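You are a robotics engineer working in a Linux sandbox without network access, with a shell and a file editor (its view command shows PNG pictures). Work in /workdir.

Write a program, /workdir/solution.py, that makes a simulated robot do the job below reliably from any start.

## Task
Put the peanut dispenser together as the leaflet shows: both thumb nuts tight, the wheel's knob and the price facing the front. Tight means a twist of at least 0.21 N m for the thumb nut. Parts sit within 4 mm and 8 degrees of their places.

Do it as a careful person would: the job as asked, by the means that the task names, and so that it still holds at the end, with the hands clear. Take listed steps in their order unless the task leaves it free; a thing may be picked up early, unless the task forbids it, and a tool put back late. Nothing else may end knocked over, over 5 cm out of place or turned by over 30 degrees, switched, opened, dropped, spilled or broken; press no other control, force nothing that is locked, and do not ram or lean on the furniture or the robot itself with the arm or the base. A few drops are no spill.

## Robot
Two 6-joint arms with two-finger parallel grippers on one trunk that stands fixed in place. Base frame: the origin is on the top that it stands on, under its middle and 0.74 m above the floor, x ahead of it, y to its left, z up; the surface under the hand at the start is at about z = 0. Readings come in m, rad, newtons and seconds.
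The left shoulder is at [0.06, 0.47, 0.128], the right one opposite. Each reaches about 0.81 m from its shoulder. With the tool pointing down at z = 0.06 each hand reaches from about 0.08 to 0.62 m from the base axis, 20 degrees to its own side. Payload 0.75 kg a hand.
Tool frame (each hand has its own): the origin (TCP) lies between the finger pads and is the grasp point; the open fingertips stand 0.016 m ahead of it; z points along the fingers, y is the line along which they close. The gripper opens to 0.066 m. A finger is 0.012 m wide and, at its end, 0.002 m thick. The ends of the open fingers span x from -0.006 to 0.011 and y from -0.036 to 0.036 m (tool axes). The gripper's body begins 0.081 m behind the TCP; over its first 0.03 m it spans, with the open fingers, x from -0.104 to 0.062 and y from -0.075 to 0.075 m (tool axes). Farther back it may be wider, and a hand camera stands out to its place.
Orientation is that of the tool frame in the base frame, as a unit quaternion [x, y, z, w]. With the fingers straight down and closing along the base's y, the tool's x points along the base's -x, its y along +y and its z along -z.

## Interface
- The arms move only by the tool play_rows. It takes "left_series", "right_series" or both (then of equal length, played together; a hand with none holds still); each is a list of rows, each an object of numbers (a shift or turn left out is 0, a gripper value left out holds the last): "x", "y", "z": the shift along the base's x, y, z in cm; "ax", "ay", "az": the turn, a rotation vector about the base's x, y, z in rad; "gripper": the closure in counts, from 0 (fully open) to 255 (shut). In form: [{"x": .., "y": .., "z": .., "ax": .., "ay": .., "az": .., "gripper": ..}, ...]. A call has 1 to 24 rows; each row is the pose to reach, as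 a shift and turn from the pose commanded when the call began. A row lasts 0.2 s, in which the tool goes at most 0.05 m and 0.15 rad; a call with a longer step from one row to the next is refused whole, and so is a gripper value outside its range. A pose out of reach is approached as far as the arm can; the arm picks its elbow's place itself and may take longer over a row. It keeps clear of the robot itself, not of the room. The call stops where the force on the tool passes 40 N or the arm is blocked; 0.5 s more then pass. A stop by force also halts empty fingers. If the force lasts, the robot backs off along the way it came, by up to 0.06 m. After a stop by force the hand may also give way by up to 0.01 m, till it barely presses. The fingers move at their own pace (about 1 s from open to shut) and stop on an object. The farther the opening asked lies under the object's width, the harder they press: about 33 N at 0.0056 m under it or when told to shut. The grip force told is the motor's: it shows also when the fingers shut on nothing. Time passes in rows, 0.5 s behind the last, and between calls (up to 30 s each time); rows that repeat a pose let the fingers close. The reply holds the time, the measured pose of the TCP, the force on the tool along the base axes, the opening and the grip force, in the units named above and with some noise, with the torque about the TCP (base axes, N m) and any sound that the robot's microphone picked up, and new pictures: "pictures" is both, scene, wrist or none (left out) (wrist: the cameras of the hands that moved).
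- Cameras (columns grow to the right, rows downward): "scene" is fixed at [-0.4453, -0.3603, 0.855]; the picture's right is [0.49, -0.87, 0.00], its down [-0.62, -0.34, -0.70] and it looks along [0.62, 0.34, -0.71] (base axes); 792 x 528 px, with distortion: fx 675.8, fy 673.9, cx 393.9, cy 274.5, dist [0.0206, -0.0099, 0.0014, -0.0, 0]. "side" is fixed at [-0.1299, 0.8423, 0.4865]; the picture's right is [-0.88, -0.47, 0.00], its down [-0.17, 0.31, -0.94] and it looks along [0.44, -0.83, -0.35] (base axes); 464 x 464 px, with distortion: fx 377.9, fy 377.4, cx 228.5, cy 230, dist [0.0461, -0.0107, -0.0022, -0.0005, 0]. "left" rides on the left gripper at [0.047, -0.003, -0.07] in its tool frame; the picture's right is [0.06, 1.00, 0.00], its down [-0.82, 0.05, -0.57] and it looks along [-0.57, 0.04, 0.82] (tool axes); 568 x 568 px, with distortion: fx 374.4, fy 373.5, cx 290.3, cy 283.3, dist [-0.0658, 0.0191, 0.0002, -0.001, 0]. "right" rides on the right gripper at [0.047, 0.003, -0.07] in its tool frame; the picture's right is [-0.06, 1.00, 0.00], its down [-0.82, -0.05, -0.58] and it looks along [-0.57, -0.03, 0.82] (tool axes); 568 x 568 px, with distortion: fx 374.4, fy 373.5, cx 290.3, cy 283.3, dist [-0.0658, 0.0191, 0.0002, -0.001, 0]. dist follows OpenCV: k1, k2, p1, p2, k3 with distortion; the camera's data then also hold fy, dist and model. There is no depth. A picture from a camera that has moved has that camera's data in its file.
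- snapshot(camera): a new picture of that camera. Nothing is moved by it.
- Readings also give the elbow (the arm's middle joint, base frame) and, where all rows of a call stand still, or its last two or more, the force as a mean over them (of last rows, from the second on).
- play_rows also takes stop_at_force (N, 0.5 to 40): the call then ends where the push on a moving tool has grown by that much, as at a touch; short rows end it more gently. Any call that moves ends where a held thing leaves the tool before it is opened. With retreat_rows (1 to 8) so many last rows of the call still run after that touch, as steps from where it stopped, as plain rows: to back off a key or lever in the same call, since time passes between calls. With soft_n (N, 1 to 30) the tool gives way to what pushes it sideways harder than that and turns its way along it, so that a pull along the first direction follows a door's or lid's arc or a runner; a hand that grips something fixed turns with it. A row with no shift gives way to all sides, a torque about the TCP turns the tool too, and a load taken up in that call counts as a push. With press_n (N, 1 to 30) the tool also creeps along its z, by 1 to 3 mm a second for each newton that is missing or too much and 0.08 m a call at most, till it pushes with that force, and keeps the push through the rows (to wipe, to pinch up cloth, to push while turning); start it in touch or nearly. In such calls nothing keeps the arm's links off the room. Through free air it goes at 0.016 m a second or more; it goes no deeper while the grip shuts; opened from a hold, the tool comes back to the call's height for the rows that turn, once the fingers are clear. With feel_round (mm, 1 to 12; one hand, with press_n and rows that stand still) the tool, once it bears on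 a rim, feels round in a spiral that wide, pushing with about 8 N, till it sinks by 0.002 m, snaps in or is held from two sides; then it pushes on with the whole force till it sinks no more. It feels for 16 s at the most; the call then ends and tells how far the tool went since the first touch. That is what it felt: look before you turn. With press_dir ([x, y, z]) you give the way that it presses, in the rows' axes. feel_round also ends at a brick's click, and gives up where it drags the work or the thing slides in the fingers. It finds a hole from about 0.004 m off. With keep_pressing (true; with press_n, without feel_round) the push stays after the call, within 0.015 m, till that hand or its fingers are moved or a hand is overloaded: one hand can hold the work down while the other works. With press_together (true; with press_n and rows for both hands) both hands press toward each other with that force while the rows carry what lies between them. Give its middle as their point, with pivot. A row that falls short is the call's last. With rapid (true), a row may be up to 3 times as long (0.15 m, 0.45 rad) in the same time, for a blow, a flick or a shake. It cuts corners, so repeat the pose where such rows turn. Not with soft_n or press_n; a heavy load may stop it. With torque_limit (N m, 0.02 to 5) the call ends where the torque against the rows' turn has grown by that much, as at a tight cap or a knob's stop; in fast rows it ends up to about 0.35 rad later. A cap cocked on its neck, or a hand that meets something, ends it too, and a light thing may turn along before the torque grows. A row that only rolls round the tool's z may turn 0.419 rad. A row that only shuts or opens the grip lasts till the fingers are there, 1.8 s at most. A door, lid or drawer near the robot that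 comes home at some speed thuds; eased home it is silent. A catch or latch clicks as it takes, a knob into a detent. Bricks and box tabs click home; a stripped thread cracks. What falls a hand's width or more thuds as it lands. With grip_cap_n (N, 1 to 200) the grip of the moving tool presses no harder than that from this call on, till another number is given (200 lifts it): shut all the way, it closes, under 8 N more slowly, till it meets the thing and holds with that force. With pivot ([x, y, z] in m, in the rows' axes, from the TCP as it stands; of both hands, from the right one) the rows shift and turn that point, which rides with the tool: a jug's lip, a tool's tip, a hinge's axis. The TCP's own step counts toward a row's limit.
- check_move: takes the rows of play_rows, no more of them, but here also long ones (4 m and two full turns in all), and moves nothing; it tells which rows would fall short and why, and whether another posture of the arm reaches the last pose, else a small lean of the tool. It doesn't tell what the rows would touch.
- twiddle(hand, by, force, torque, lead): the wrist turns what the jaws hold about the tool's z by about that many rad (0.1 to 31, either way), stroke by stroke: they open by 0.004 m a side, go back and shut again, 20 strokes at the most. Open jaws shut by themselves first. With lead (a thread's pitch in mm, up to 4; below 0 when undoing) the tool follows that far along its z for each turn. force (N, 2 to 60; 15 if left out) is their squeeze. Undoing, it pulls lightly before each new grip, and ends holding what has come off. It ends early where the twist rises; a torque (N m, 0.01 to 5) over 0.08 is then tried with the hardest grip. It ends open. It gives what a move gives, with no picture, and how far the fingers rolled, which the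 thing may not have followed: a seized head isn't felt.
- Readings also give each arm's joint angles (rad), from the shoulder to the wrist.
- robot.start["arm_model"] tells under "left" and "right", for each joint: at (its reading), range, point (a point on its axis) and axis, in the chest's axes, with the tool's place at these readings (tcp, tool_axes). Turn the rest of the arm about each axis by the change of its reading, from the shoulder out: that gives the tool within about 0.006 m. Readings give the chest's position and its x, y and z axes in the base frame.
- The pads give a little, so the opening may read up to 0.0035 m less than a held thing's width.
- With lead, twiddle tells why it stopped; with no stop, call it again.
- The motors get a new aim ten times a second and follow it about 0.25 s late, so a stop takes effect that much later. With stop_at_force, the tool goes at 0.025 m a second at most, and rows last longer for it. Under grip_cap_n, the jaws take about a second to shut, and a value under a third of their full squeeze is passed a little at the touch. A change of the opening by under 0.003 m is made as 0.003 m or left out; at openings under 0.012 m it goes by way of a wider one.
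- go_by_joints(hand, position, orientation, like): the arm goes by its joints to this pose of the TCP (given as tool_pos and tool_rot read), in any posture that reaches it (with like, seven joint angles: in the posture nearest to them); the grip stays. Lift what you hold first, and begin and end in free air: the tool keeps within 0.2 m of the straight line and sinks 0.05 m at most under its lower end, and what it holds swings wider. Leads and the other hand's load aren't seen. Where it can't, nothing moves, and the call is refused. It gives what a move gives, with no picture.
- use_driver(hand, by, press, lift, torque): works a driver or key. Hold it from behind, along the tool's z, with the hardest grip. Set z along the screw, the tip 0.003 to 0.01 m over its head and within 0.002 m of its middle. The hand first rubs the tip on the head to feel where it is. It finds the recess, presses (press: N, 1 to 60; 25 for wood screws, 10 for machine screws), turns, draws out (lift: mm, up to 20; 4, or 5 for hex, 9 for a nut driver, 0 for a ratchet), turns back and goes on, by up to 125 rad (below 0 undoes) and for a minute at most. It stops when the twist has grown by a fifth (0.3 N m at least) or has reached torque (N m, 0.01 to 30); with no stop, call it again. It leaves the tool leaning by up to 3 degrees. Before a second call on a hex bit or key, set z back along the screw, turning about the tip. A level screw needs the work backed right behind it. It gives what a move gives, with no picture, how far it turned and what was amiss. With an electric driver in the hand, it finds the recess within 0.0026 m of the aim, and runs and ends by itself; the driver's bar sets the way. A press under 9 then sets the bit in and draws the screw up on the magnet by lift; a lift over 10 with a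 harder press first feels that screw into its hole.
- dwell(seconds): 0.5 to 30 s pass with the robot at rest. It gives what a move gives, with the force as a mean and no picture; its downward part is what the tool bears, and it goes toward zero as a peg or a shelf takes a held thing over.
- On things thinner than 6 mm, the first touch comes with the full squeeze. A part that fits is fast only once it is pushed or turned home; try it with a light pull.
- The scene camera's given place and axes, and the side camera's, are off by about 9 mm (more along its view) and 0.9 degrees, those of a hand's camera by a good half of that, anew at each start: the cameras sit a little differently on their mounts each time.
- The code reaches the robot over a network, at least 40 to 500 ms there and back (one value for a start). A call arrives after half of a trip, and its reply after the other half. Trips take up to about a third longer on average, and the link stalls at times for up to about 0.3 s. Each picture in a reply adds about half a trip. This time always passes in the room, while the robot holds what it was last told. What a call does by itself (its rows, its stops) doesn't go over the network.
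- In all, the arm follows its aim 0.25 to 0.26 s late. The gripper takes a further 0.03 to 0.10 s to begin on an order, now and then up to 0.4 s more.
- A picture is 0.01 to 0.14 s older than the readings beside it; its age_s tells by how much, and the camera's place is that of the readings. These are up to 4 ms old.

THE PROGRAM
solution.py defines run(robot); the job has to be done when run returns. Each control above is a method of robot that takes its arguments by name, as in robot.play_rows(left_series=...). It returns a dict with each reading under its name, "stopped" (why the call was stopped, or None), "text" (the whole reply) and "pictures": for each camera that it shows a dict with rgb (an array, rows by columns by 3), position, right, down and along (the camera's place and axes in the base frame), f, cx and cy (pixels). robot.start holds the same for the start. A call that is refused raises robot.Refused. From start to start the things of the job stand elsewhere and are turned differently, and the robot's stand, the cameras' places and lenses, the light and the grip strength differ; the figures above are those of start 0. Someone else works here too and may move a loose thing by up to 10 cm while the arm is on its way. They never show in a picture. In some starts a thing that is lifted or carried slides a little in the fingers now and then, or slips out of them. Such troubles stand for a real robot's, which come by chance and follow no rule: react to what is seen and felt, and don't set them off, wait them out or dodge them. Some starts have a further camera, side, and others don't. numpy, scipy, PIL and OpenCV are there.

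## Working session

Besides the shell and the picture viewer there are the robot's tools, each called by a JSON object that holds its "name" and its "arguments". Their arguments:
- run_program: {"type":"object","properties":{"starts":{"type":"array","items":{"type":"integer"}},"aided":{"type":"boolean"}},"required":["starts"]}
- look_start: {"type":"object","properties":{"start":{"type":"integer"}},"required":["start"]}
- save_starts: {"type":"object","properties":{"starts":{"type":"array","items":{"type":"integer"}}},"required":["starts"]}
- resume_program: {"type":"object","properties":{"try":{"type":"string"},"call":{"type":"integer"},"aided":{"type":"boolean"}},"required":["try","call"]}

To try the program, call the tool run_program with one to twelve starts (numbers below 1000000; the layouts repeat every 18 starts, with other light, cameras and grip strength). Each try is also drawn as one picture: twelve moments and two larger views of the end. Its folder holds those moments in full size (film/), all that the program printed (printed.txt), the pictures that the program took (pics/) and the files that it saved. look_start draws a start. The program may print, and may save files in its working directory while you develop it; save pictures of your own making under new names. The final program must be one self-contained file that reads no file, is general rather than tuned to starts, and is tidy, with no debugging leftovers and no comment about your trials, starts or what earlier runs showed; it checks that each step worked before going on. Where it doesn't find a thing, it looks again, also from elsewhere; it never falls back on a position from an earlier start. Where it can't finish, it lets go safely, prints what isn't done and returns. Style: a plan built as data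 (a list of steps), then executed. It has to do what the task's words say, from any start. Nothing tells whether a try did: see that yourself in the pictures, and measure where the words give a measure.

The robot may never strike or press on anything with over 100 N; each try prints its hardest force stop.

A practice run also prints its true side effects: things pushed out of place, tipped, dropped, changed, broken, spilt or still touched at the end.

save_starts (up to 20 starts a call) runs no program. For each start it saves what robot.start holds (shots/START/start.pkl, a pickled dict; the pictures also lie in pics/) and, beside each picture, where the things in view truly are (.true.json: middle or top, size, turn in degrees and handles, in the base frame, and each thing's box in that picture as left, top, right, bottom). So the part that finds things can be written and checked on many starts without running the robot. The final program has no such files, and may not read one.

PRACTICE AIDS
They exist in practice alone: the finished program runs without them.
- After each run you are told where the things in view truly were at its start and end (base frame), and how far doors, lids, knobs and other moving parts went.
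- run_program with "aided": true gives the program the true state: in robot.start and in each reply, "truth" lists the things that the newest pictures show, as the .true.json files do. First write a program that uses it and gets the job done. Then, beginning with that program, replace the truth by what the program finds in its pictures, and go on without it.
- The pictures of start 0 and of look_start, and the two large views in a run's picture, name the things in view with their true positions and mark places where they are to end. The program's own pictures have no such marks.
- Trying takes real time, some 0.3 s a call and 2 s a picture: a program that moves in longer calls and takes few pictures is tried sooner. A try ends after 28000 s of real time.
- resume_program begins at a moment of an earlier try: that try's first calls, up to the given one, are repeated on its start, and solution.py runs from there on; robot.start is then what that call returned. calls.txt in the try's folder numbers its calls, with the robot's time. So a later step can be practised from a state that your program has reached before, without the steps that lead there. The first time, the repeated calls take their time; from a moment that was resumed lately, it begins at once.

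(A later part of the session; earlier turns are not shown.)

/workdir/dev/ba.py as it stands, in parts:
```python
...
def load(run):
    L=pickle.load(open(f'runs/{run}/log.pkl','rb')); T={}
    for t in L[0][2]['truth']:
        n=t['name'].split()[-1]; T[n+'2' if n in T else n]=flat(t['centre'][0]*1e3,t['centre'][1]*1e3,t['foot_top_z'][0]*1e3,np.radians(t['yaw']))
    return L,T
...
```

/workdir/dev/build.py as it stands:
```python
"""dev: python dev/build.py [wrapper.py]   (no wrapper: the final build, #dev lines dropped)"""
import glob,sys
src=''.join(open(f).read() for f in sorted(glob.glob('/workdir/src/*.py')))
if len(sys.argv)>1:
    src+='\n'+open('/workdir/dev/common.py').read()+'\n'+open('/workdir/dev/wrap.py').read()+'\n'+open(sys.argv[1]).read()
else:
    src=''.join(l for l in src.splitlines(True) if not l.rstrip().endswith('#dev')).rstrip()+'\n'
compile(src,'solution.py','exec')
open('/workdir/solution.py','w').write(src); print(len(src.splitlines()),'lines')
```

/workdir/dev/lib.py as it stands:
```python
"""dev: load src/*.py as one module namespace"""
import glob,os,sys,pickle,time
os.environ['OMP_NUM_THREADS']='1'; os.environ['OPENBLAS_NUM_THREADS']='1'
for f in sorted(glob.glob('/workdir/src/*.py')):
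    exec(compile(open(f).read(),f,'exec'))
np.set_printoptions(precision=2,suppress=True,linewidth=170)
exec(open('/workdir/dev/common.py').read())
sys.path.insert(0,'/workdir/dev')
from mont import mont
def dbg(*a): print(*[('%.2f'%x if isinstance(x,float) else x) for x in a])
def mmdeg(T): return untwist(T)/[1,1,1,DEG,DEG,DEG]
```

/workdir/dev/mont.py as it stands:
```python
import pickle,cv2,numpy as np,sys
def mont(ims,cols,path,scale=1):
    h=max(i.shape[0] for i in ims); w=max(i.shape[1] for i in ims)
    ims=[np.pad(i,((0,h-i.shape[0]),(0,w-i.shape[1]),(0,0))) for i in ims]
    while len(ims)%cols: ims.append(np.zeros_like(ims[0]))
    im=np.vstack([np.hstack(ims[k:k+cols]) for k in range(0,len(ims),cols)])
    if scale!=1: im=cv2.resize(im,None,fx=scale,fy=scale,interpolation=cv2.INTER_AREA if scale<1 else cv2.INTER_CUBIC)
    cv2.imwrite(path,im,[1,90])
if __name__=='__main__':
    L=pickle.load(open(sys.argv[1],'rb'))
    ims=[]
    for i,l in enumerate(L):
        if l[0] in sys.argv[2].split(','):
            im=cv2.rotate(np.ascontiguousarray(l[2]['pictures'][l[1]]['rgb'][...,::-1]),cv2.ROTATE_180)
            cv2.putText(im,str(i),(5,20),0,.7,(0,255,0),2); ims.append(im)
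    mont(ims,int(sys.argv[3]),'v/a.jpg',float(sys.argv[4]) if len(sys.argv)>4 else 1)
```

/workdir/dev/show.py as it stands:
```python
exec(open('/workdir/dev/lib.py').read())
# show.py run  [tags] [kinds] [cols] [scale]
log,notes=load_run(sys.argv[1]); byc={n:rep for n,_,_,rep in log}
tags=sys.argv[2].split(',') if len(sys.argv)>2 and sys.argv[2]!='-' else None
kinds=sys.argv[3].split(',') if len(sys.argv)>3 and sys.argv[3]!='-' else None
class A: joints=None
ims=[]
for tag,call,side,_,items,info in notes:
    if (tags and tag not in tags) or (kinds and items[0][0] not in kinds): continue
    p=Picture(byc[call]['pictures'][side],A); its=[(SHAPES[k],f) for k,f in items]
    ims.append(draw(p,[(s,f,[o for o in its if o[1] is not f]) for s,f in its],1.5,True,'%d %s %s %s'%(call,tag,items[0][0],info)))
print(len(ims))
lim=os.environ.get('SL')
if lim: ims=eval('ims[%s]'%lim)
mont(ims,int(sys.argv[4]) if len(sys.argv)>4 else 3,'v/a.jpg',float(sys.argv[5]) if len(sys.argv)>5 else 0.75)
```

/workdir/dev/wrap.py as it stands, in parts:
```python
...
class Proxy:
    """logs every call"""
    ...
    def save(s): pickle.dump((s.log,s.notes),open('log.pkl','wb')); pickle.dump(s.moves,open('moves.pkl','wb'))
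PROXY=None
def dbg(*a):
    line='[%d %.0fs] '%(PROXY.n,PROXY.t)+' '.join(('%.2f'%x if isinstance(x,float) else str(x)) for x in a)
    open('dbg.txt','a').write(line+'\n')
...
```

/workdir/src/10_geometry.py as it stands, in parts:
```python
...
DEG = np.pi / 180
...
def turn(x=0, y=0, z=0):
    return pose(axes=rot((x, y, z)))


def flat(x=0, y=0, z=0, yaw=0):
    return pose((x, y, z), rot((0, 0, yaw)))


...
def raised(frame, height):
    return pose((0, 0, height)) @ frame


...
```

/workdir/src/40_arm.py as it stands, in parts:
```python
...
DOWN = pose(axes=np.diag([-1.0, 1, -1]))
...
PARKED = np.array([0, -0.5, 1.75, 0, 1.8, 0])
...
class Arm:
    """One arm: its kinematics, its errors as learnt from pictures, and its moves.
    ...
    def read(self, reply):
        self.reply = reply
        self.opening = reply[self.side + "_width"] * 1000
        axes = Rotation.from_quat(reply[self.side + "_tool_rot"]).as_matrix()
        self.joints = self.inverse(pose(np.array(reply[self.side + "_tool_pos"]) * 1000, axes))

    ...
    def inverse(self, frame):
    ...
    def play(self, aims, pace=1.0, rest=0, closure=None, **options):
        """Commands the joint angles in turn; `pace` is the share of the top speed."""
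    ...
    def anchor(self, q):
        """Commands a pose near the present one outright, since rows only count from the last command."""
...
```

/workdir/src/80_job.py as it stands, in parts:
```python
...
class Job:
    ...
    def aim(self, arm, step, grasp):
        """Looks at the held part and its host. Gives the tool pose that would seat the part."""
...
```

```bash
cd /workdir && cat $(ls -d runs/* | tail -1)/dbg.txt
```

```text
[2 3s] anchor [   2.4   -9.7   -0.7   -0.0    0.9   -1.6] time_s: 2.6
[4 5s] anchor [  -0.4   -4.2   -1.2   -2.1   -2.2    1.0] time_s: 4.8
[4 5s] right 0.57 [ 103.8   32.6  125.5    0.0  156.0    3.8]
[5 9s] rate [   0.0    1.0   31.8    0.0  -32.8   -0.0]
[6 11s] ilc aim-q [   4.5   -5.0   -3.4   -0.7   -0.5   -2.8] miss [  -1.2    1.6    3.3] rot [   7.3   -5.1    7.4]
[7 13s] ilc aim-q [   0.4   -7.5   -4.0    2.8    0.5   -3.7] miss [   0.8   -0.7    1.3] rot [   3.5    1.9   -3.3]
[8 15s] ilc aim-q [   2.9   -1.2   -6.0    1.6    0.9   -3.2] miss [  -0.3    0.8   -2.0] rot [  -3.7    2.6    1.1]
[9 17s] ilc aim-q [   1.5   -2.7   -7.0    5.9    2.1   -3.9] miss [  -0.4    0.3    0.6] rot [   2.5    3.7   -0.6]
[10 19s] ilc aim-q [   1.1   -0.4   -7.8    3.9    0.4  -10.4] miss [   0.8    0.3   -0.7] rot [   0.0   -0.0    5.6]
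[11 20s] down3 aim-q [   0.6   -1.2   -7.6    3.9    1.0   -8.2] miss [   0.9    0.0   -0.4] rot [  -0.0    0.0    2.9]
[12 22s] down6 aim-q [   1.1   -4.2   -1.8    3.9   -1.9   -7.7] miss [   0.3   -0.6   -0.8] rot [   0.0    0.0    2.9]
[13 23s] down10 aim-q [   1.0   -3.7   -3.9    3.9   -0.3   -7.8] miss [   0.4   -0.5   -0.4] rot [  -0.0    0.0    2.9]
[14 24s] down15 aim-q [   0.7   -4.8   -8.2    0.2    2.7   -3.4] miss [   1.4   -0.7    1.4] rot [   0.2   -4.5   -1.6]
[15 26s] down25 aim-q [   1.0   -4.7   -4.7   -0.5    1.9   -2.9] miss [   1.1   -1.3    0.3] rot [  -2.6   -3.7   -1.6]
[16 28s] ilc aim-q [   4.1   -3.3   -5.7   -0.6    0.1    1.2] miss [  -0.8    1.9    3.2] rot [   7.3   -5.1    2.9]
[17 30s] ilc aim-q [   3.1   -1.0   -9.5    4.9    3.0   -2.7] miss [  -0.6    0.6    0.1] rot [   1.6    5.4    2.9]
[18 32s] ilc aim-q [   3.0    0.0  -11.7    1.4    1.6   -3.2] miss [   1.1    0.4    0.2] rot [   1.0   -1.8    1.1]
[19 34s] ilc aim-q [   2.2   -0.6  -11.0    0.2    2.9   -4.2] miss [   0.5   -0.7    0.1] rot [  -1.8   -1.0    1.1]
[20 36s] ilc aim-q [   2.1   -1.4   -4.2    4.7   -0.9   -1.8] miss [  -1.1   -0.2   -1.6] rot [  -0.2    4.5   -1.6]
[21 38s] down3 aim-q [   1.3   -2.1   -7.9    5.4    0.7   -2.7] miss [  -0.7    0.1   -0.2] rot [   2.6    3.7   -1.6]
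[22 39s] down6 aim-q [   1.6   -0.0  -12.0    4.7    5.5   -2.4] miss [  -0.7   -0.0    0.1] rot [  -0.2    4.5   -1.6]
[23 40s] down10 aim-q [   1.0   -0.2   -9.1    4.7    2.7   -1.3] miss [  -0.5   -0.2   -0.7] rot [  -0.2    4.5   -3.3]
[24 41s] down15 aim-q [   0.7   -4.2   -5.3    4.7    2.9   -1.7] miss [  -0.9   -1.2   -0.0] rot [  -0.2    4.5   -3.3]
[25 43s] down25 aim-q [   1.1   -3.9   -3.8    3.7   -0.7   -1.3] miss [  -0.7   -0.9   -0.6] rot [   0.8    2.7   -3.3]
[26 47s] right 0.53 [ 117.8   23.0  116.9  -32.2  160.3  114.5]
[27 52s] rate [   0.0   -6.0   42.2    0.2  -34.4   11.5]
[28 54s] ilc aim-q [   1.4  -31.0    0.0    4.2   -8.3    2.1] miss [  -1.9   -0.6   14.0] rot [  38.1  -11.5    2.7]
[29 56s] ilc aim-q [   3.8  -29.6   -3.0   -0.8   -3.9    3.0] miss [  -0.1   -0.2    0.5] rot [  -3.9   -3.3   -0.7]
[30 58s] ilc aim-q [   2.4  -30.3   -0.9    2.8   -3.7    4.3] miss [  -0.4   -0.5   -0.5] rot [  -1.6    2.6   -2.3]
[31 60s] ilc aim-q [   1.0  -28.3   -3.7   -1.4   -3.9    1.2] miss [   1.6   -0.2    0.2] rot [  -2.0   -3.3   -0.3]
[32 62s] ilc aim-q [   3.1  -30.9   -2.1    1.2   -4.1    4.4] miss [  -1.2    0.3    0.5] rot [   2.0    0.6    0.3]
[33 63s] down3 aim-q [   2.0  -32.3    1.9    2.2   -8.7    4.6] miss [  -0.9    0.3   -0.1] rot [   3.9    0.6    0.7]
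[34 64s] down6 aim-q [   2.1  -33.9    3.9    1.4   -7.2    4.4] miss [  -1.1   -0.5   -0.0] rot [   2.0    0.6    0.3]
[35 66s] down10 aim-q [   2.4  -32.9    2.7    1.3   -7.0    4.6] miss [  -1.1   -0.2   -0.1] rot [   2.0    0.6    0.3]
[36 67s] down15 aim-q [  -0.4  -31.7    0.4    1.7   -6.8    1.6] miss [   0.1   -0.4    0.1] rot [   2.0    0.6    0.3]
[37 69s] down25 aim-q [  -0.0  -28.7    0.5    0.8   -7.8    2.6] miss [   0.3   -0.0   -1.2] rot [  -0.0    0.6    0.0]
[38 71s] ilc aim-q [   3.2  -27.8   -6.7   -2.8   -3.6   -0.0] miss [  -1.1   -0.4   15.2] rot [  33.8  -17.5    3.9]
[39 73s] ilc aim-q [   3.7  -30.5   -5.0    2.1   -1.6    4.5] miss [  -1.5   -0.4    0.2] rot [   2.7    4.9   -3.6]
[40 75s] ilc aim-q [   0.0  -32.8    0.5    3.6   -6.7    1.9] miss [   0.8   -0.9   -0.6] rot [   2.3    2.6   -1.6]
[41 77s] ilc aim-q [   0.3  -30.1   -5.1    2.9   -3.1   -1.4] miss [   0.4    0.2    0.4] rot [  -0.3    0.6    2.0]
[42 79s] ilc aim-q [   1.2  -29.6   -0.7   -0.4   -4.7    1.3] miss [   0.2   -0.3   -1.3] rot [  -3.9   -1.3   -0.7]
[43 80s] down3 aim-q [   0.7  -32.5    3.4    0.6   -8.1   -0.3] miss [   0.1   -0.5   -1.3] rot [  -2.3   -1.3    1.6]
[44 81s] down6 aim-q [  -0.3  -28.9   -5.8    0.6   -2.8   -1.1] miss [   0.8   -0.2   -0.1] rot [  -2.0   -1.3   -0.3]
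[45 82s] down10 aim-q [   0.1  -29.6   -2.4    0.5   -5.2    0.2] miss [   0.6   -0.2   -0.8] rot [  -2.0   -1.3   -0.3]
[46 84s] down15 aim-q [   0.3  -32.6    0.5    0.2   -4.4    4.3] miss [   0.2   -1.1   -0.4] rot [  -1.3   -1.3   -4.3]
[47 86s] down25 aim-q [  -0.3  -31.9    1.8    0.4   -6.8    2.6] miss [   0.5   -0.9   -1.1] rot [  -1.6   -1.3   -2.3]
[48 90s] left -1.00 [-121.5  108.8   20.9   14.5  216.9   41.8]
[48 90s] left 0.47 [-112.5   67.2   92.5  -15.7  123.2   47.4]
[50 97s] rate [   0.0    2.0   29.8   -1.9  -31.4    5.3]
[51 99s] ilc aim-q [  -0.3  -13.2   -4.9    1.0   -7.1   -2.7] miss [   1.4   -2.7   10.2] rot [ -22.3  -10.9    3.4]
[52 101s] ilc aim-q [   4.0   -7.3   -1.6   -7.8   -0.2    4.8] miss [  -0.4    2.3   -5.0] rot [  10.8   12.3   -3.6]
[53 103s] ilc aim-q [   3.0   -9.7   -3.9   -2.8   -1.2   -0.0] miss [   0.6   -0.0    1.2] rot [  -0.9   -1.1    1.6]
[54 105s] ilc aim-q [   4.4   -9.3   -9.3   -9.4    2.8    3.9] miss [  -0.2   -0.6    1.9] rot [  -3.7    3.9   -2.1]
[55 107s] ilc aim-q [   2.4   -6.7   -8.0   -4.7    1.4    1.0] miss [  -0.3   -0.1   -1.7] rot [   3.6   -0.0    0.0]
[56 108s] down3 aim-q [   0.4   -7.5   -1.6   -2.9   -2.4   -2.1] miss [  -1.3    0.2   -3.5] rot [   6.1    0.2    1.4]
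[57 109s] down6 aim-q [   0.6   -7.1   -5.9   -4.2   -0.5   -0.6] miss [  -1.2   -0.4   -2.1] rot [   3.6    0.0    0.0]
[58 110s] down10 aim-q [   0.8   -8.4   -0.2   -4.9   -4.9    1.8] miss [  -1.3   -0.1   -3.1] rot [   3.3   -0.2   -1.4]
[59 112s] down15 aim-q [   1.4   -5.8   -4.3   -5.8   -1.2    3.7] miss [  -1.2   -0.1   -3.5] rot [   4.9    0.9   -3.0]
[60 114s] down25 aim-q [   1.1   -6.9   -1.8   -5.0   -4.8    2.0] miss [  -1.1   -0.2   -3.4] rot [   3.3   -0.2   -1.4]
[61 116s] ilc aim-q [   0.5   -3.6   -9.2   -2.9    4.0    1.2] miss [   0.2   -1.4    5.4] rot [  -9.2   -1.6   -1.1]
[62 118s] ilc aim-q [   4.5   -0.0  -12.6   -3.7    4.9    3.9] miss [   2.3    0.4   -0.9] rot [   0.5    0.2    1.4]
[63 120s] ilc aim-q [   0.3   -9.3   -5.3   -2.9   -4.4   -0.2] miss [  -1.4   -1.4    3.3] rot [  -9.5   -4.2    0.7]
[64 122s] ilc aim-q [   0.9  -10.5    0.8   -1.2   -3.2   -1.6] miss [  -0.3    1.5   -1.0] rot [   3.6    0.5    2.8]
[65 124s] ilc aim-q [   3.2   -7.8   -7.4   -5.6    1.7   -1.1] miss [   0.6   -0.3    1.0] rot [  -2.0    3.3    2.3]
[66 125s] down3 aim-q [   3.6   -9.3    4.7   -7.0   -6.8    1.0] miss [   0.3    0.5   -1.9] rot [  -0.6    4.7    2.0]
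[67 126s] down6 aim-q [   3.3   -7.0   -0.3   -3.1   -3.1    0.9] miss [   1.0    0.6   -1.8] rot [   1.9    1.6    1.1]
[68 127s] down10 aim-q [   2.8  -10.3    1.5   -3.0   -8.0    0.6] miss [   1.0   -0.2   -0.2] rot [  -3.7   -1.1    1.6]
[69 129s] down15 aim-q [   2.6   -8.5   -0.4   -3.6   -6.0    0.4] miss [   0.8   -0.3   -0.7] rot [  -2.3    0.2    1.4]
[70 130s] down25 aim-q [   2.5   -8.9    0.7   -3.6   -6.7    0.5] miss [   0.7   -0.2   -0.8] rot [  -2.3    0.2    1.4]
[72 137s] left 0.82 [-115.8    1.7  188.3    0.0  124.1 -215.8]
[73 141s] rate [   0.0   11.2   21.6    0.0  -32.8    0.0]
[74 143s] ilc aim-q [   1.4    2.8   -7.0    2.3    2.4   -0.5] miss [   1.6   -1.1    1.0] rot [  -0.8   -2.7    1.1]
[75 145s] ilc aim-q [   2.0   -4.6    1.1    4.6   -0.1   -1.8] miss [  -0.1    2.0    0.3] rot [  -0.8   -2.7    1.1]
[76 147s] ilc aim-q [  -0.6   -0.4   -3.5    3.4    3.1    3.8] miss [  -0.8   -0.6   -0.1] rot [   1.8    1.0   -7.8]
[77 149s] ilc aim-q [   2.7   -0.6   -0.9   -2.7   -2.7    0.7] miss [  -0.1   -0.6   -0.7] rot [  -4.6    4.3    5.6]
[78 151s] ilc aim-q [   2.2   -4.0   -2.4    0.2    1.8    0.9] miss [   0.2    0.4    1.5] rot [  -1.8   -1.0    1.1]
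[79 152s] down3 aim-q [   0.2   -4.3   -0.3    2.5   -1.8   -1.9] miss [   0.1    0.2    1.0] rot [  -2.6   -3.7    1.1]
[80 153s] down6 aim-q [   1.7   -4.0    0.8    0.2   -1.4    0.3] miss [  -0.1    0.6    0.6] rot [  -1.8   -1.0    1.1]
[81 154s] down10 aim-q [  -0.0   -2.4    1.6    2.5   -5.6   -2.1] miss [   0.1    0.0   -0.2] rot [  -2.6   -3.7    1.1]
[82 156s] down15 aim-q [  -1.5   -2.1    1.6    0.2   -4.1   -2.8] miss [  -1.0   -0.1   -0.3] rot [  -1.8   -1.0    1.1]
[83 157s] down25 aim-q [  -1.3   -3.8    0.5    0.2   -1.4   -2.6] miss [  -1.0    0.1    0.6] rot [  -1.8   -1.0    1.1]
[84 160s] ilc aim-q [   1.7    0.8   -2.5    4.4   -0.1   -0.9] miss [   1.7   -0.1    0.4] rot [   0.2   -4.5    1.1]
[85 162s] ilc aim-q [   2.5    1.8   -5.3    2.3    1.7   -0.5] miss [   0.0   -0.5    0.5] rot [  -1.0    1.8    1.1]
[86 164s] ilc aim-q [  -0.7   -1.4   -4.7   -0.7   -0.4   -3.3] miss [  -1.4   -1.2    1.0] rot [  -5.4    1.6    1.1]
[87 166s] ilc aim-q [   4.8    1.4   -6.7   -3.4    1.6    3.6] miss [   1.0    0.2   -0.2] rot [  -0.2    4.5    1.1]
[88 168s] ilc aim-q [   4.6   -0.4   -0.4   -1.6   -1.5    1.6] miss [  -0.0    1.4   -1.2] rot [   1.8    1.0    1.1]
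[89 169s] down3 aim-q [   3.5   -2.3   -3.7   -1.3   -0.3    2.2] miss [   0.0    0.4    0.4] rot [  -1.8   -1.0   -0.6]
[90 170s] down6 aim-q [   5.0   -2.6   -1.2   -3.4   -2.7    4.4] miss [  -0.0    0.7   -0.2] rot [  -2.7    0.8   -0.6]
[91 171s] down10 aim-q [   5.0   -1.9    2.0   -3.4   -6.5    4.4] miss [  -0.1    0.9   -1.3] rot [  -2.7    0.8   -0.6]
[92 172s] down15 aim-q [   4.3   -2.0    1.7   -3.4   -6.2    3.8] miss [  -0.3    0.8   -1.2] rot [  -2.7    0.8   -0.6]
[93 174s] down25 aim-q [   4.4   -3.3    2.0   -3.4   -5.2    3.9] miss [  -0.4    1.1   -0.8] rot [  -2.7    0.8   -0.6]
```

```bash
cd /workdir && cat > dev/w_exp.py <<'E'
def run(robot):
    global PROXY
    robot=PROXY=Proxy(robot)
    np.set_printoptions(formatter={'float':lambda x:'%5.1f'%x},linewidth=200)
    try:
        arms={s:Arm(robot,s) for s in('left','right')}
        for a in arms.values(): a.play([np.r_[a.joints[0], PARKED[1:]], PARKED], 0.8); a.anchor(PARKED)
        a=arms['right']; G=flat(290,-80,190,0)@DOWN@turn(y=-10*DEG)
        a.play([a.inverse(raised(G,60)),a.inverse(G)],0.8,rest=2)
        def J(): return np.array(a.reply['right_joint angles'])[[0,1,3,4,5,6]]
        def step(tag,d,rows=1):
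            j=J(); p=np.array(a.reply['right_tool_pos']); q=a.aim.copy()
            a.play([q+d*s for s in np.linspace(0,1,rows+1)[1:]],rest=1)
            dbg(tag,'daim',d*1e3,'dq',(J()-j)*1e3,'aim-q',(a.aim-J())*1e3,'dpos',(np.array(a.reply['right_tool_pos'])-p)*1e3)
        U=np.eye(6)*1e-3
        for d in (-30,30,-30,30): step('sh',U[1]*d)
        for d in (-30,30,-30,30): step('sh slow',U[1]*d,8)
        for d in (4,4,4,4,4): step('sh',U[1]*d)
        for d in [1.5]*10+[-1.5]*10: step('waist',U[0]*d)
        for d in [2]*10+[-2]*12: step('elbow',U[2]*d)
        for d in [2]*9: step('roll',U[3]*d)
        for d in [2]*9: step('pitch',U[4]*d)
    except Exception as e:
        import traceback; dbg(traceback.format_exc()); print('FAILED',repr(e))
    finally: robot.save()
E
python dev/build.py dev/w_exp.py
```

```text
1421 lines
```

{"name": "run_program", "arguments": {"starts": [3], "aided": true}}

```text
start 3: the program ran to its end; ended at 87 s after 78 calls; force stops 0; side effects: none; picture: runs/011_start3/film.png
truly, at the start (base frame, m): catch dish middle [0.088, 0.106, 0.009], turned -54.0 degrees; measuring cup middle [0.021, -0.231, 0.02], turned -41.0 degrees; dispenser bridge middle [0.27, 0.176, 0.022], turned -83.0 degrees; price plate middle [0.339, 0.185, 0.03], turned -83.0 degrees; dispenser spout middle [0.368, -0.265, 0.021], turned -107.0 degrees; wheel housing middle [0.48, -0.188, 0.025], turned -117.0 degrees; paddle wheel middle [0.266, -0.253, 0.017], turned 43.0 degrees; clear hopper middle [0.393, -0.417, 0.054], turned -89.0 degrees; hopper lid middle [0.228, -0.388, 0.017], turned -59.0 degrees; thumb nut middle [0.111, -0.007, 0.008], turned -45.0 degrees; thumb nut middle [0.113, -0.144, 0.008], turned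 13.0 degrees; dispenser leaflet middle [0.528, 0.246, 0.133], turned -77.0 degrees; peanut case middle [0.555, -0.41, 0.065], turned -95.0 degrees; drying board middle [0.292, 0.179, 0.009], turned -83.0 degrees
truly, at the end (base frame, m): catch dish middle [0.088, 0.106, 0.009], turned -54.0 degrees; measuring cup middle [0.021, -0.231, 0.02], turned -41.0 degrees; dispenser bridge middle [0.27, 0.176, 0.022], turned -83.0 degrees; price plate middle [0.339, 0.185, 0.03], turned -83.0 degrees; dispenser spout middle [0.368, -0.265, 0.021], turned -107.0 degrees; wheel housing middle [0.48, -0.188, 0.025], turned -117.0 degrees; paddle wheel middle [0.266, -0.253, 0.017], turned 43.0 degrees; clear hopper middle [0.393, -0.417, 0.054], turned -89.0 degrees; hopper lid middle [0.228, -0.388, 0.017], turned -59.0 degrees; thumb nut middle [0.111, -0.007, 0.008], turned -45.0 degrees; thumb nut middle [0.113, -0.144, 0.008], turned 13.0 degrees; dispenser foot middle [0.28, -0.08, 0.054], turned -90.0 degrees; drying board middle [0.292, 0.179, 0.009], turned -83.0 degrees; dispenser leaflet middle [0.528, 0.246, 0.133], turned -77.0 degrees; peanut case middle [0.555, -0.41, 0.065], turned -95.0 degrees
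```

```bash
cd /workdir && cat $(ls -d runs/* | tail -1)/dbg.txt | cut -d']' -f2- 
```

```text
 anchor [  2.4  -9.7  -0.7  -0.0   0.9  -1.6] time_s: 2.6
 anchor [ -0.2  -1.0  -0.4  -1.9  -2.2  -4.7] time_s: 4.8
 sh daim [ -0.0 -30.0  -0.0  -0.0  -0.0  -0.0] dq [  2.0  -5.0   0.0  -9.0   5.0   3.0] aim-q [  1.9 -33.2 -10.1  -0.2  -1.2   3.8] dpos [ -0.2  -1.0   2.6]
 sh daim [  0.0  30.0   0.0   0.0   0.0   0.0] dq [  0.0   2.0   0.0   2.0  -2.0   0.0] aim-q [  1.9  -5.2 -10.1  -2.2   0.8   3.8] dpos [  0.1   0.3  -1.3]
 sh daim [ -0.0 -30.0  -0.0  -0.0  -0.0  -0.0] dq [  0.0  -7.0   0.0   0.0   2.0   0.0] aim-q [  1.9 -28.2 -10.1  -2.2  -1.2   3.8] dpos [ -0.5  -0.3   3.2]
 sh daim [  0.0  30.0   0.0   0.0   0.0   0.0] dq [  0.0   7.0   0.0   0.0   0.0   0.0] aim-q [  1.9  -5.2 -10.1  -2.2  -1.2   3.8] dpos [  0.4   0.2  -2.7]
 sh slow daim [ -0.0 -30.0  -0.0  -0.0  -0.0  -0.0] dq [  2.0  -6.0   0.0  -2.0  -2.0   2.0] aim-q [ -0.1 -29.2 -10.1  -0.2   0.8   1.8] dpos [  0.0   0.1   2.0]
 sh slow daim [  0.0  30.0   0.0   0.0   0.0   0.0] dq [  0.0   7.0   0.0   2.0   0.0   0.0] aim-q [ -0.1  -6.2 -10.1  -2.2   0.8   1.8] dpos [ -0.2   0.8  -3.3]
 sh slow daim [ -0.0 -30.0  -0.0  -0.0  -0.0  -0.0] dq [  0.0  -3.0  -4.0   0.0   2.0   0.0] aim-q [ -0.1 -33.2  -6.1  -2.2  -1.2   1.8] dpos [ -0.1   0.0   2.9]
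 sh slow daim [  0.0  30.0   0.0   0.0   0.0   0.0] dq [  0.0   2.0   2.0   0.0  -3.0   0.0] aim-q [ -0.1  -5.2  -8.1  -2.2   1.8   1.8] dpos [  0.1   0.4  -0.8]
 sh daim [  0.0   4.0   0.0   0.0   0.0   0.0] dq [  0.0   5.0   0.0   0.0   0.0   0.0] aim-q [ -0.1  -6.2  -8.1  -2.2   1.8   1.8] dpos [  0.1   0.2  -2.7]
 sh daim [  0.0   4.0   0.0   0.0   0.0   0.0] dq [  0.0   5.0   0.0   0.0   0.0   0.0] aim-q [ -0.1  -7.2  -8.1  -2.2   1.8   1.8] dpos [  0.3   0.6  -2.4]
 sh daim [  0.0   4.0   0.0   0.0   0.0   0.0] dq [  0.0   2.0   0.0   0.0   0.0   0.0] aim-q [ -0.1  -5.2  -8.1  -2.2   1.8   1.8] dpos [  0.0   0.0  -0.1]
 sh daim [  0.0   4.0   0.0   0.0   0.0   0.0] dq [  0.0   3.0   0.0   0.0   0.0   0.0] aim-q [ -0.1  -4.2  -8.1  -2.2   1.8   1.8] dpos [  0.1   0.2  -2.5]
 sh daim [  0.0   4.0   0.0   0.0   0.0   0.0] dq [  0.0   2.0   2.0   0.0  -2.0   0.0] aim-q [ -0.1  -2.2 -10.1  -2.2   3.8   1.8] dpos [  0.1   0.0  -1.1]
 waist daim [  1.5   0.0   0.0   0.0   0.0   0.0] dq [  0.0   2.0   0.0   0.0   0.0   0.0] aim-q [  1.4  -4.2 -10.1  -2.2   3.8   1.8] dpos [  0.1   0.0  -0.7]
 waist daim [  1.5   0.0   0.0   0.0   0.0   0.0] dq [  0.0   0.0   0.0   0.0   0.0   0.0] aim-q [  2.9  -4.2 -10.1  -2.2   3.8   1.8] dpos [ -0.1   0.0  -0.2]
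 waist daim [  1.5   0.0   0.0   0.0   0.0   0.0] dq [  3.0   0.0   0.0   0.0   2.0   3.0] aim-q [  1.4  -4.2 -10.1  -2.2   1.8  -1.2] dpos [ -1.1   0.4  -0.2]
 waist daim [  1.5   0.0   0.0   0.0   0.0   0.0] dq [  0.0   1.0   0.0   0.0   0.0   0.0] aim-q [  2.9  -5.2 -10.1  -2.2   1.8  -1.2] dpos [ -0.1   0.0  -0.1]
 waist daim [  1.5   0.0   0.0   0.0   0.0   0.0] dq [  2.0   2.0   0.0   0.0   1.0  -1.0] aim-q [  2.4  -7.2 -10.1  -2.2   0.8  -0.2] dpos [ -1.1   0.1  -1.3]
 waist daim [  1.5   0.0   0.0   0.0   0.0   0.0] dq [  0.0   0.0   0.0   0.0   2.0   0.0] aim-q [  3.9  -7.2 -10.1  -2.2  -1.2  -0.2] dpos [  0.0   0.0   0.0]
 waist daim [  1.5   0.0   0.0   0.0   0.0   0.0] dq [  3.0   0.0   0.0   0.0   0.0   0.0] aim-q [  2.4  -7.2 -10.1  -2.2  -1.2  -0.2] dpos [ -1.5   1.2   0.2]
 waist daim [  1.5   0.0   0.0   0.0   0.0   0.0] dq [  0.0   2.0  -2.0   0.0   0.0   0.0] aim-q [  3.9  -9.2  -8.1  -2.2  -1.2  -0.2] dpos [  0.0   0.0   0.0]
 waist daim [  1.5   0.0   0.0   0.0   0.0   0.0] dq [  2.0   0.0   0.0   0.0   0.0  -4.0] aim-q [  3.4  -9.2  -8.1  -2.2  -1.2   3.8] dpos [ -0.4   0.2  -0.1]
 waist daim [  1.5   0.0   0.0   0.0   0.0   0.0] dq [  0.0   0.0   0.0   0.0   0.0   0.0] aim-q [  4.9  -9.2  -8.1  -2.2  -1.2   3.8] dpos [  0.0   0.0  -0.1]
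 waist daim [ -1.5  -0.0  -0.0  -0.0  -0.0  -0.0] dq [  0.0   0.0   0.0   0.0   0.0   0.0] aim-q [  3.4  -9.2  -8.1  -2.2  -1.2   3.8] dpos [ -0.1   0.0   0.0]
 waist daim [ -1.5  -0.0  -0.0  -0.0  -0.0  -0.0] dq [  0.0   0.0   2.0   1.0   0.0  -2.0] aim-q [  1.9  -9.2 -10.1  -3.2  -1.2   5.8] dpos [  0.0   0.1  -0.1]
 waist daim [ -1.5  -0.0  -0.0  -0.0  -0.0  -0.0] dq [  0.0   0.0  -2.0   0.0   0.0   0.0] aim-q [  0.4  -9.2  -8.1  -3.2  -1.2   5.8] dpos [ -0.2   0.0   0.0]
 waist daim [ -1.5  -0.0  -0.0  -0.0  -0.0  -0.0] dq [  0.0   0.0   0.0   0.0   0.0   0.0] aim-q [ -1.1  -9.2  -8.1  -3.2  -1.2   5.8] dpos [  0.1   0.0   0.0]
 waist daim [ -1.5  -0.0  -0.0  -0.0  -0.0  -0.0] dq [ -2.0   0.0   0.0   0.0   0.0   0.0] aim-q [ -0.6  -9.2  -8.1  -3.2  -1.2   5.8] dpos [  0.5  -0.1  -0.2]
 waist daim [ -1.5  -0.0  -0.0  -0.0  -0.0  -0.0] dq [ -1.0   0.0   0.0   0.0   0.0   0.0] aim-q [ -1.1  -9.2  -8.1  -3.2  -1.2   5.8] dpos [  0.9  -0.3   0.1]
 waist daim [ -1.5  -0.0  -0.0  -0.0  -0.0  -0.0] dq [  0.0   0.0   0.0   0.0   0.0   0.0] aim-q [ -2.6  -9.2  -8.1  -3.2  -1.2   5.8] dpos [  0.0   0.0   0.0]
 waist daim [ -1.5  -0.0  -0.0  -0.0  -0.0  -0.0] dq [ -6.0   0.0   0.0   2.0   0.0   0.0] aim-q [  1.9  -9.2  -8.1  -5.2  -1.2   5.8] dpos [  1.7  -0.8  -0.1]
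 waist daim [ -1.5  -0.0  -0.0  -0.0  -0.0  -0.0] dq [  0.0   0.0  -2.0   0.0   0.0   0.0] aim-q [  0.4  -9.2  -6.1  -5.2  -1.2   5.8] dpos [  0.3  -0.2   0.0]
 waist daim [ -1.5  -0.0  -0.0  -0.0  -0.0  -0.0] dq [ -1.0   0.0   2.0  -3.0  -2.0   6.0] aim-q [ -0.1  -9.2  -8.1  -2.2   0.8  -0.2] dpos [  0.9  -0.4   0.1]
 elbow daim [  0.0   0.0   2.0   0.0   0.0   0.0] dq [  0.0   2.0   0.0   0.0   0.0   0.0] aim-q [ -0.1 -11.2  -6.1  -2.2   0.8  -0.2] dpos [  0.1   0.0  -0.1]
 elbow daim [  0.0   0.0   2.0   0.0   0.0   0.0] dq [  0.0   0.0   0.0   0.0   0.0   0.0] aim-q [ -0.1 -11.2  -4.1  -2.2   0.8  -0.2] dpos [ -0.1  -0.1  -0.2]
 elbow daim [  0.0   0.0   2.0   0.0   0.0   0.0] dq [  0.0   0.0   5.0   0.0  -1.0   1.0] aim-q [ -0.1 -11.2  -7.1  -2.2   1.8  -1.2] dpos [ -0.2  -0.5  -1.4]
 elbow daim [  0.0   0.0   2.0   0.0   0.0   0.0] dq [  0.0   0.0   4.0   0.0  -2.0   0.0] aim-q [ -0.1 -11.2  -9.1  -2.2   3.8  -1.2] dpos [ -0.3  -0.7  -1.4]
 elbow daim [  0.0   0.0   2.0   0.0   0.0   0.0] dq [  0.0   0.0   0.0   3.0   0.0   0.0] aim-q [ -0.1 -11.2  -7.1  -5.2   3.8  -1.2] dpos [ -0.9   0.5  -0.2]
 elbow daim [  0.0   0.0   2.0   0.0   0.0   0.0] dq [  0.0   0.0   5.0  -3.0  -4.0   0.0] aim-q [ -0.1 -11.2 -10.1  -2.2   7.8  -1.2] dpos [  0.4  -1.1  -1.8]
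 elbow daim [  0.0   0.0   2.0   0.0   0.0   0.0] dq [  0.0   0.0   2.0   0.0   0.0   0.0] aim-q [ -0.1 -11.2 -10.1  -2.2   7.8  -1.2] dpos [  0.0   0.0  -0.1]
 elbow daim [  0.0   0.0   2.0   0.0   0.0   0.0] dq [  0.0   0.0  -2.0   0.0   9.0   0.0] aim-q [ -0.1 -11.2  -6.1  -2.2  -1.2  -1.2] dpos [ -1.0  -1.6   0.0]
 elbow daim [  0.0   0.0   2.0   0.0   0.0   0.0] dq [  0.0   0.0   0.0   0.0   0.0   0.0] aim-q [ -0.1 -11.2  -4.1  -2.2  -1.2  -1.2] dpos [  0.0   0.0   0.0]
 elbow daim [  0.0   0.0   2.0   0.0   0.0   0.0] dq [  0.0   0.0   2.0   0.0   0.0   0.0] aim-q [ -0.1 -11.2  -4.1  -2.2  -1.2  -1.2] dpos [  0.0   0.0  -0.2]
 elbow daim [ -0.0  -0.0  -2.0  -0.0  -0.0  -0.0] dq [  0.0   0.0   0.0   0.0   0.0   0.0] aim-q [ -0.1 -11.2  -6.1  -2.2  -1.2  -1.2] dpos [  0.0  -0.1  -0.1]
 elbow daim [ -0.0  -0.0  -2.0  -0.0  -0.0  -0.0] dq [  0.0   0.0   0.0   0.0   0.0   0.0] aim-q [ -0.1 -11.2  -8.1  -2.2  -1.2  -1.2] dpos [  0.0   0.0   0.0]
 elbow daim [ -0.0  -0.0  -2.0  -0.0  -0.0  -0.0] dq [  0.0   0.0  -4.0   0.0   2.0   0.0] aim-q [ -0.1 -11.2  -6.1  -2.2  -3.2  -1.2] dpos [  0.1   0.2   0.8]
 elbow daim [ -0.0  -0.0  -2.0  -0.0  -0.0  -0.0] dq [  0.0   0.0  -1.0   0.0  -4.0   0.0] aim-q [ -0.1 -11.2  -7.1  -2.2   0.8  -1.2] dpos [  1.0   1.4   0.7]
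 elbow daim [ -0.0  -0.0  -2.0  -0.0  -0.0  -0.0] dq [  0.0   0.0   0.0   0.0   0.0   0.0] aim-q [ -0.1 -11.2  -9.1  -2.2   0.8  -1.2] dpos [  0.0   0.0   0.0]
 elbow daim [ -0.0  -0.0  -2.0  -0.0  -0.0  -0.0] dq [  0.0   0.0   0.0   0.0   0.0   0.0] aim-q [ -0.1 -11.2 -11.1  -2.2   0.8  -1.2] dpos [  0.0   0.0   0.0]
 elbow daim [ -0.0  -0.0  -2.0  -0.0  -0.0  -0.0] dq [  0.0   0.0   0.0   0.0   0.0   0.0] aim-q [ -0.1 -11.2 -13.1  -2.2   0.8  -1.2] dpos [  0.1   0.1   0.0]
 elbow daim [ -0.0  -0.0  -2.0  -0.0  -0.0  -0.0] dq [  0.0   1.0  -2.0   0.0   0.0   0.0] aim-q [ -0.1 -12.2 -13.1  -2.2   0.8  -1.2] dpos [  0.1   0.1   0.2]
 elbow daim [ -0.0  -0.0  -2.0  -0.0  -0.0  -0.0] dq [  0.0   0.0   0.0   0.0   0.0   0.0] aim-q [ -0.1 -12.2 -15.1  -2.2   0.8  -1.2] dpos [  0.1   0.2   0.2]
 elbow daim [ -0.0  -0.0  -2.0  -0.0  -0.0  -0.0] dq [  0.0   0.0  -2.0   0.0   0.0   0.0] aim-q [ -0.1 -12.2 -15.1  -2.2   0.8  -1.2] dpos [  0.0   0.1   0.1]
 elbow daim [ -0.0  -0.0  -2.0  -0.0  -0.0  -0.0] dq [  0.0   0.0  -3.0   0.0   0.0   0.0] aim-q [ -0.1 -12.2 -14.1  -2.2   0.8  -1.2] dpos [  0.2   0.8   1.6]
 elbow daim [ -0.0  -0.0  -2.0  -0.0  -0.0  -0.0] dq [  0.0   0.0  -2.0   0.0  -1.0   0.0] aim-q [ -0.1 -12.2 -14.1  -2.2   1.8  -1.2] dpos [  0.2   0.4   0.1]
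 roll daim [  0.0   0.0   0.0   2.0   0.0   0.0] dq [  0.0   0.0   0.0   0.0   0.0   0.0] aim-q [ -0.1 -12.2 -14.1  -0.2   1.8  -1.2] dpos [  0.1   0.0   0.1]
 roll daim [  0.0   0.0   0.0   2.0   0.0   0.0] dq [  0.0   0.0   0.0   0.0   0.0   0.0] aim-q [ -0.1 -12.2 -14.1   1.8   1.8  -1.2] dpos [  0.0   0.1   0.1]
 roll daim [  0.0   0.0   0.0   2.0   0.0   0.0] dq [  0.0   0.0   0.0   0.0   0.0   0.0] aim-q [ -0.1 -12.2 -14.1   3.8   1.8  -1.2] dpos [  0.1   0.5  -0.1]
 roll daim [  0.0   0.0   0.0   2.0   0.0   0.0] dq [  0.0   0.0   0.0   8.0   0.0  -1.0] aim-q [ -0.1 -12.2 -14.1  -2.2   1.8  -0.2] dpos [ -1.7   0.7  -0.1]
 roll daim [  0.0   0.0   0.0   2.0   0.0   0.0] dq [  0.0   0.0  -2.0   0.0   0.0   0.0] aim-q [ -0.1 -12.2 -12.1  -0.2   1.8  -0.2] dpos [  0.1   0.1   0.2]
 roll daim [  0.0   0.0   0.0   2.0   0.0   0.0] dq [  0.0   0.0   0.0   0.0   0.0   0.0] aim-q [ -0.1 -12.2 -12.1   1.8   1.8  -0.2] dpos [  0.0   0.1   0.1]
 roll daim [  0.0   0.0   0.0   2.0   0.0   0.0] dq [  0.0   0.0   0.0   0.0   0.0   0.0] aim-q [ -0.1 -12.2 -12.1   3.8   1.8  -0.2] dpos [  0.0   0.0   0.0]
 roll daim [  0.0   0.0   0.0   2.0   0.0   0.0] dq [  0.0   0.0   0.0   2.0   0.0   0.0] aim-q [ -0.1 -12.2 -12.1   3.8   1.8  -0.2] dpos [  0.0   0.1   0.0]
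 roll daim [  0.0   0.0   0.0   2.0   0.0   0.0] dq [  0.0   0.0   0.0   9.0   0.0   0.0] aim-q [ -0.1 -12.2 -12.1  -3.2   1.8  -0.2] dpos [ -1.4   0.7  -0.3]
 pitch daim [  0.0   0.0   0.0   0.0   2.0   0.0] dq [  0.0   0.0   0.0   0.0   0.0   0.0] aim-q [ -0.1 -12.2 -12.1  -3.2   3.8  -0.2] dpos [  0.0   0.0  -0.1]
 pitch daim [  0.0   0.0   0.0   0.0   2.0   0.0] dq [  0.0   0.0   0.0   0.0   0.0   0.0] aim-q [ -0.1 -12.2 -12.1  -3.2   5.8  -0.2] dpos [  0.0   0.1   0.0]
 pitch daim [  0.0   0.0   0.0   0.0   2.0   0.0] dq [  0.0   0.0   0.0  -2.0   3.0   0.0] aim-q [ -0.1 -12.2 -12.1  -1.2   4.8  -0.2] dpos [ -0.2  -1.2  -0.1]
 pitch daim [  0.0   0.0   0.0   0.0   2.0   0.0] dq [  0.0   0.0   0.0   0.0   0.0   0.0] aim-q [ -0.1 -12.2 -12.1  -1.2   6.8  -0.2] dpos [  0.0   0.1   0.0]
 pitch daim [  0.0   0.0   0.0   0.0   2.0   0.0] dq [  0.0   0.0   0.0   0.0   0.0   0.0] aim-q [ -0.1 -12.2 -12.1  -1.2   8.8  -0.2] dpos [  0.0  -0.1   0.0]
 pitch daim [  0.0   0.0   0.0   0.0   2.0   0.0] dq [  0.0   0.0   0.0   0.0   0.0   0.0] aim-q [ -0.1 -12.2 -12.1  -1.2  10.8  -0.2] dpos [ -0.1  -0.1  -0.1]
 pitch daim [  0.0   0.0   0.0   0.0   2.0   0.0] dq [  0.0   0.0   2.0   0.0  12.0   0.0] aim-q [ -0.1 -12.2 -14.1  -1.2   0.8  -0.2] dpos [ -1.2  -2.1  -0.2]
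 pitch daim [  0.0   0.0   0.0   0.0   2.0   0.0] dq [  0.0   0.0   0.0   0.0  -3.0   0.0] aim-q [ -0.1 -12.2 -14.1  -1.2   5.8  -0.2] dpos [  0.4   0.6  -0.1]
 pitch daim [  0.0   0.0   0.0   0.0   2.0   0.0] dq [  0.0   0.0   0.0   2.0   0.0   0.0] aim-q [ -0.1 -12.2 -14.1  -3.2   7.8  -0.2] dpos [ -0.1   0.0   0.0]
```

```bash
cd /workdir && grep -A3 "twiddle" runs/008_start8/dbg.txt | cut -c1-200; cat > /tmp/x.py <<'E'
exec(open('/workdir/dev/lib.py').read())
for d in ('runs/008_start3','runs/008_start8'):
  log,notes=pickle.load(open(d+'/log.pkl','rb'))
  for i,(n,name,kw,rep) in enumerate(log):
    if name=='twiddle' or (i+1<len(log) and log[i+1][1]=='twiddle'):
        s=(kw.get('hand') or log[i+1][2]['hand']); print(n,name,rep['time_s'],[rep[s+'_'+k] for k in('tool_pos','joint angles','width','contact_force','ft_torque')],[(k,v) for k,v in rep.items() if 'allow' in k or k in('stopped','strokes','fingers rolled')])
E
python /tmp/x.py; rm -f v/a.jpg; python dev/show.py runs/008_start3 - nut,cup 3 0.6
```

```text
[251 457s] twiddle [292.57  38.9  125.94] ['time_s: 456.8', 'fingers rolled: 2.845', 'strokes: 5', 'stopped: the arm has no room for the strokes']
[252 502s] twiddle [291.88  39.88 126.48] ['time_s: 502.2', 'fingers rolled: 1.815', 'strokes: 4', 'stopped: the arm has no room for the strokes']
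[253 538s] twiddle [291.64  40.49 125.15] ['time_s: 537.9', 'fingers rolled: 1.1', 'strokes: 4', 'stopped: the arm has no room for the strokes']
[254 572s] twiddle [292.35  38.78 125.67] ['time_s: 572.2', 'fingers rolled: 1.1', 'strokes: 4', 'stopped: the arm has no room for the strokes']
[260 581s]       crept [-0.4   0.73 -0.07 -0.05 -0.01 -0.01]
[260 581s] placed nut 0.86 [-0.07 -0.67  6.6  -0.88  1.77  0.48]
[260 581s] CHECKPOINT 4 call 260 real 491s cpu 27s
244 play_rows 390.8 [[0.2846, -0.0107, 0.1292], [1.087, 0.579, 0.0, 1.052, 0.075, 1.522, 0.618], 0.0269, [-1.4, -2.7, 1.0], [0.0, -0.05, -0.02]] [('stopped', None), ("right joints allow a turn about the tool's z of", [2.443, -3.665])]
245 twiddle 417.3 [[0.2864, -0.0099, 0.1274], [1.08, 0.592, 0.0, 1.035, 0.086, 1.534, 3.06], 0.0289, [-0.6, 2.2, 0.8], [-0.08, -0.25, 0.0]] [('stopped', 'the arm has no room for the strokes'), ('fingers rolled', 2.147), ('strokes', 5)]
246 twiddle 446.0 [[0.2865, -0.0106, 0.1291], [1.08, 0.593, 0.0, 1.03, 0.084, 1.543, 2.688], 0.0279, [-2.0, -4.1, -0.3], [-0.03, -0.17, 0.05]] [('stopped', 'the arm has no room for the strokes'), ('fingers rolled', 0.541), ('strokes', 3)]
247 twiddle 505.8 [[0.2871, -0.0098, 0.1195], [1.079, 0.611, 0.0, 1.03, 0.089, 1.538, 2.623], 0.0432, [3.0, 6.2, 2.8], [-0.18, 0.16, -0.02]] [('stopped', None), ('fingers rolled', 6.248), ('strokes', 7)]
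248 twiddle 556.1 [[0.2864, -0.0119, 0.1102], [1.07, 0.611, 0.0, 1.063, 0.108, 1.511, 3.042], 0.0354, [3.4, 6.8, 1.3], [-0.22, 0.0, 0.19]] [('stopped', 'the arm has no room for the strokes'), ('fingers rolled', 4.241), ('strokes', 7)]
250 play_rows 404.1 [[0.2919, 0.0412, 0.127], [1.08, 0.508, 0.0, 1.178, -0.016, 1.499, 0.068], 0.0292, [-6.4, 9.9, -1.7], [-0.14, -0.2, 0.0]] [('stopped', None), ("left joints allow a turn about the tool's z of", [3.142, -2.967])]
251 twiddle 456.8 [[0.2921, 0.0409, 0.1252], [1.086, 0.517, 0.0, 1.169, -0.024, 1.506, -3.058], 0.0276, [-2.0, 6.0, 0.3], [-0.32, 0.0, 0.01]] [('stopped', 'the arm has no room for the strokes'), ('fingers rolled', 2.845), ('strokes', 5)]
252 twiddle 502.2 [[0.2914, 0.0419, 0.1258], [1.086, 0.522, 0.0, 1.161, -0.026, 1.524, -3.047], 0.0293, [-1.8, 5.4, 0.8], [-0.07, -0.3, 0.05]] [('stopped', 'the arm has no room for the strokes'), ('fingers rolled', 1.815), ('strokes', 4)]
253 twiddle 537.9 [[0.2912, 0.0425, 0.1245], [1.087, 0.524, 0.0, 1.162, -0.031, 1.522, -3.06], 0.0286, [-2.2, 5.6, -0.5], [-0.25, -0.02, 0.03]] [('stopped', 'the arm has no room for the strokes'), ('fingers rolled', 1.1), ('strokes', 4)]
254 twiddle 572.2 [[0.2919, 0.0408, 0.125], [1.089, 0.527, 0.0, 1.154, -0.033, 1.524, -3.06], 0.028, [-3.0, 5.7, -0.1], [-0.21, -0.06, 0.01]] [('stopped', 'the arm has no room for the strokes'), ('fingers rolled', 1.1), ('strokes', 4)]
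8
```

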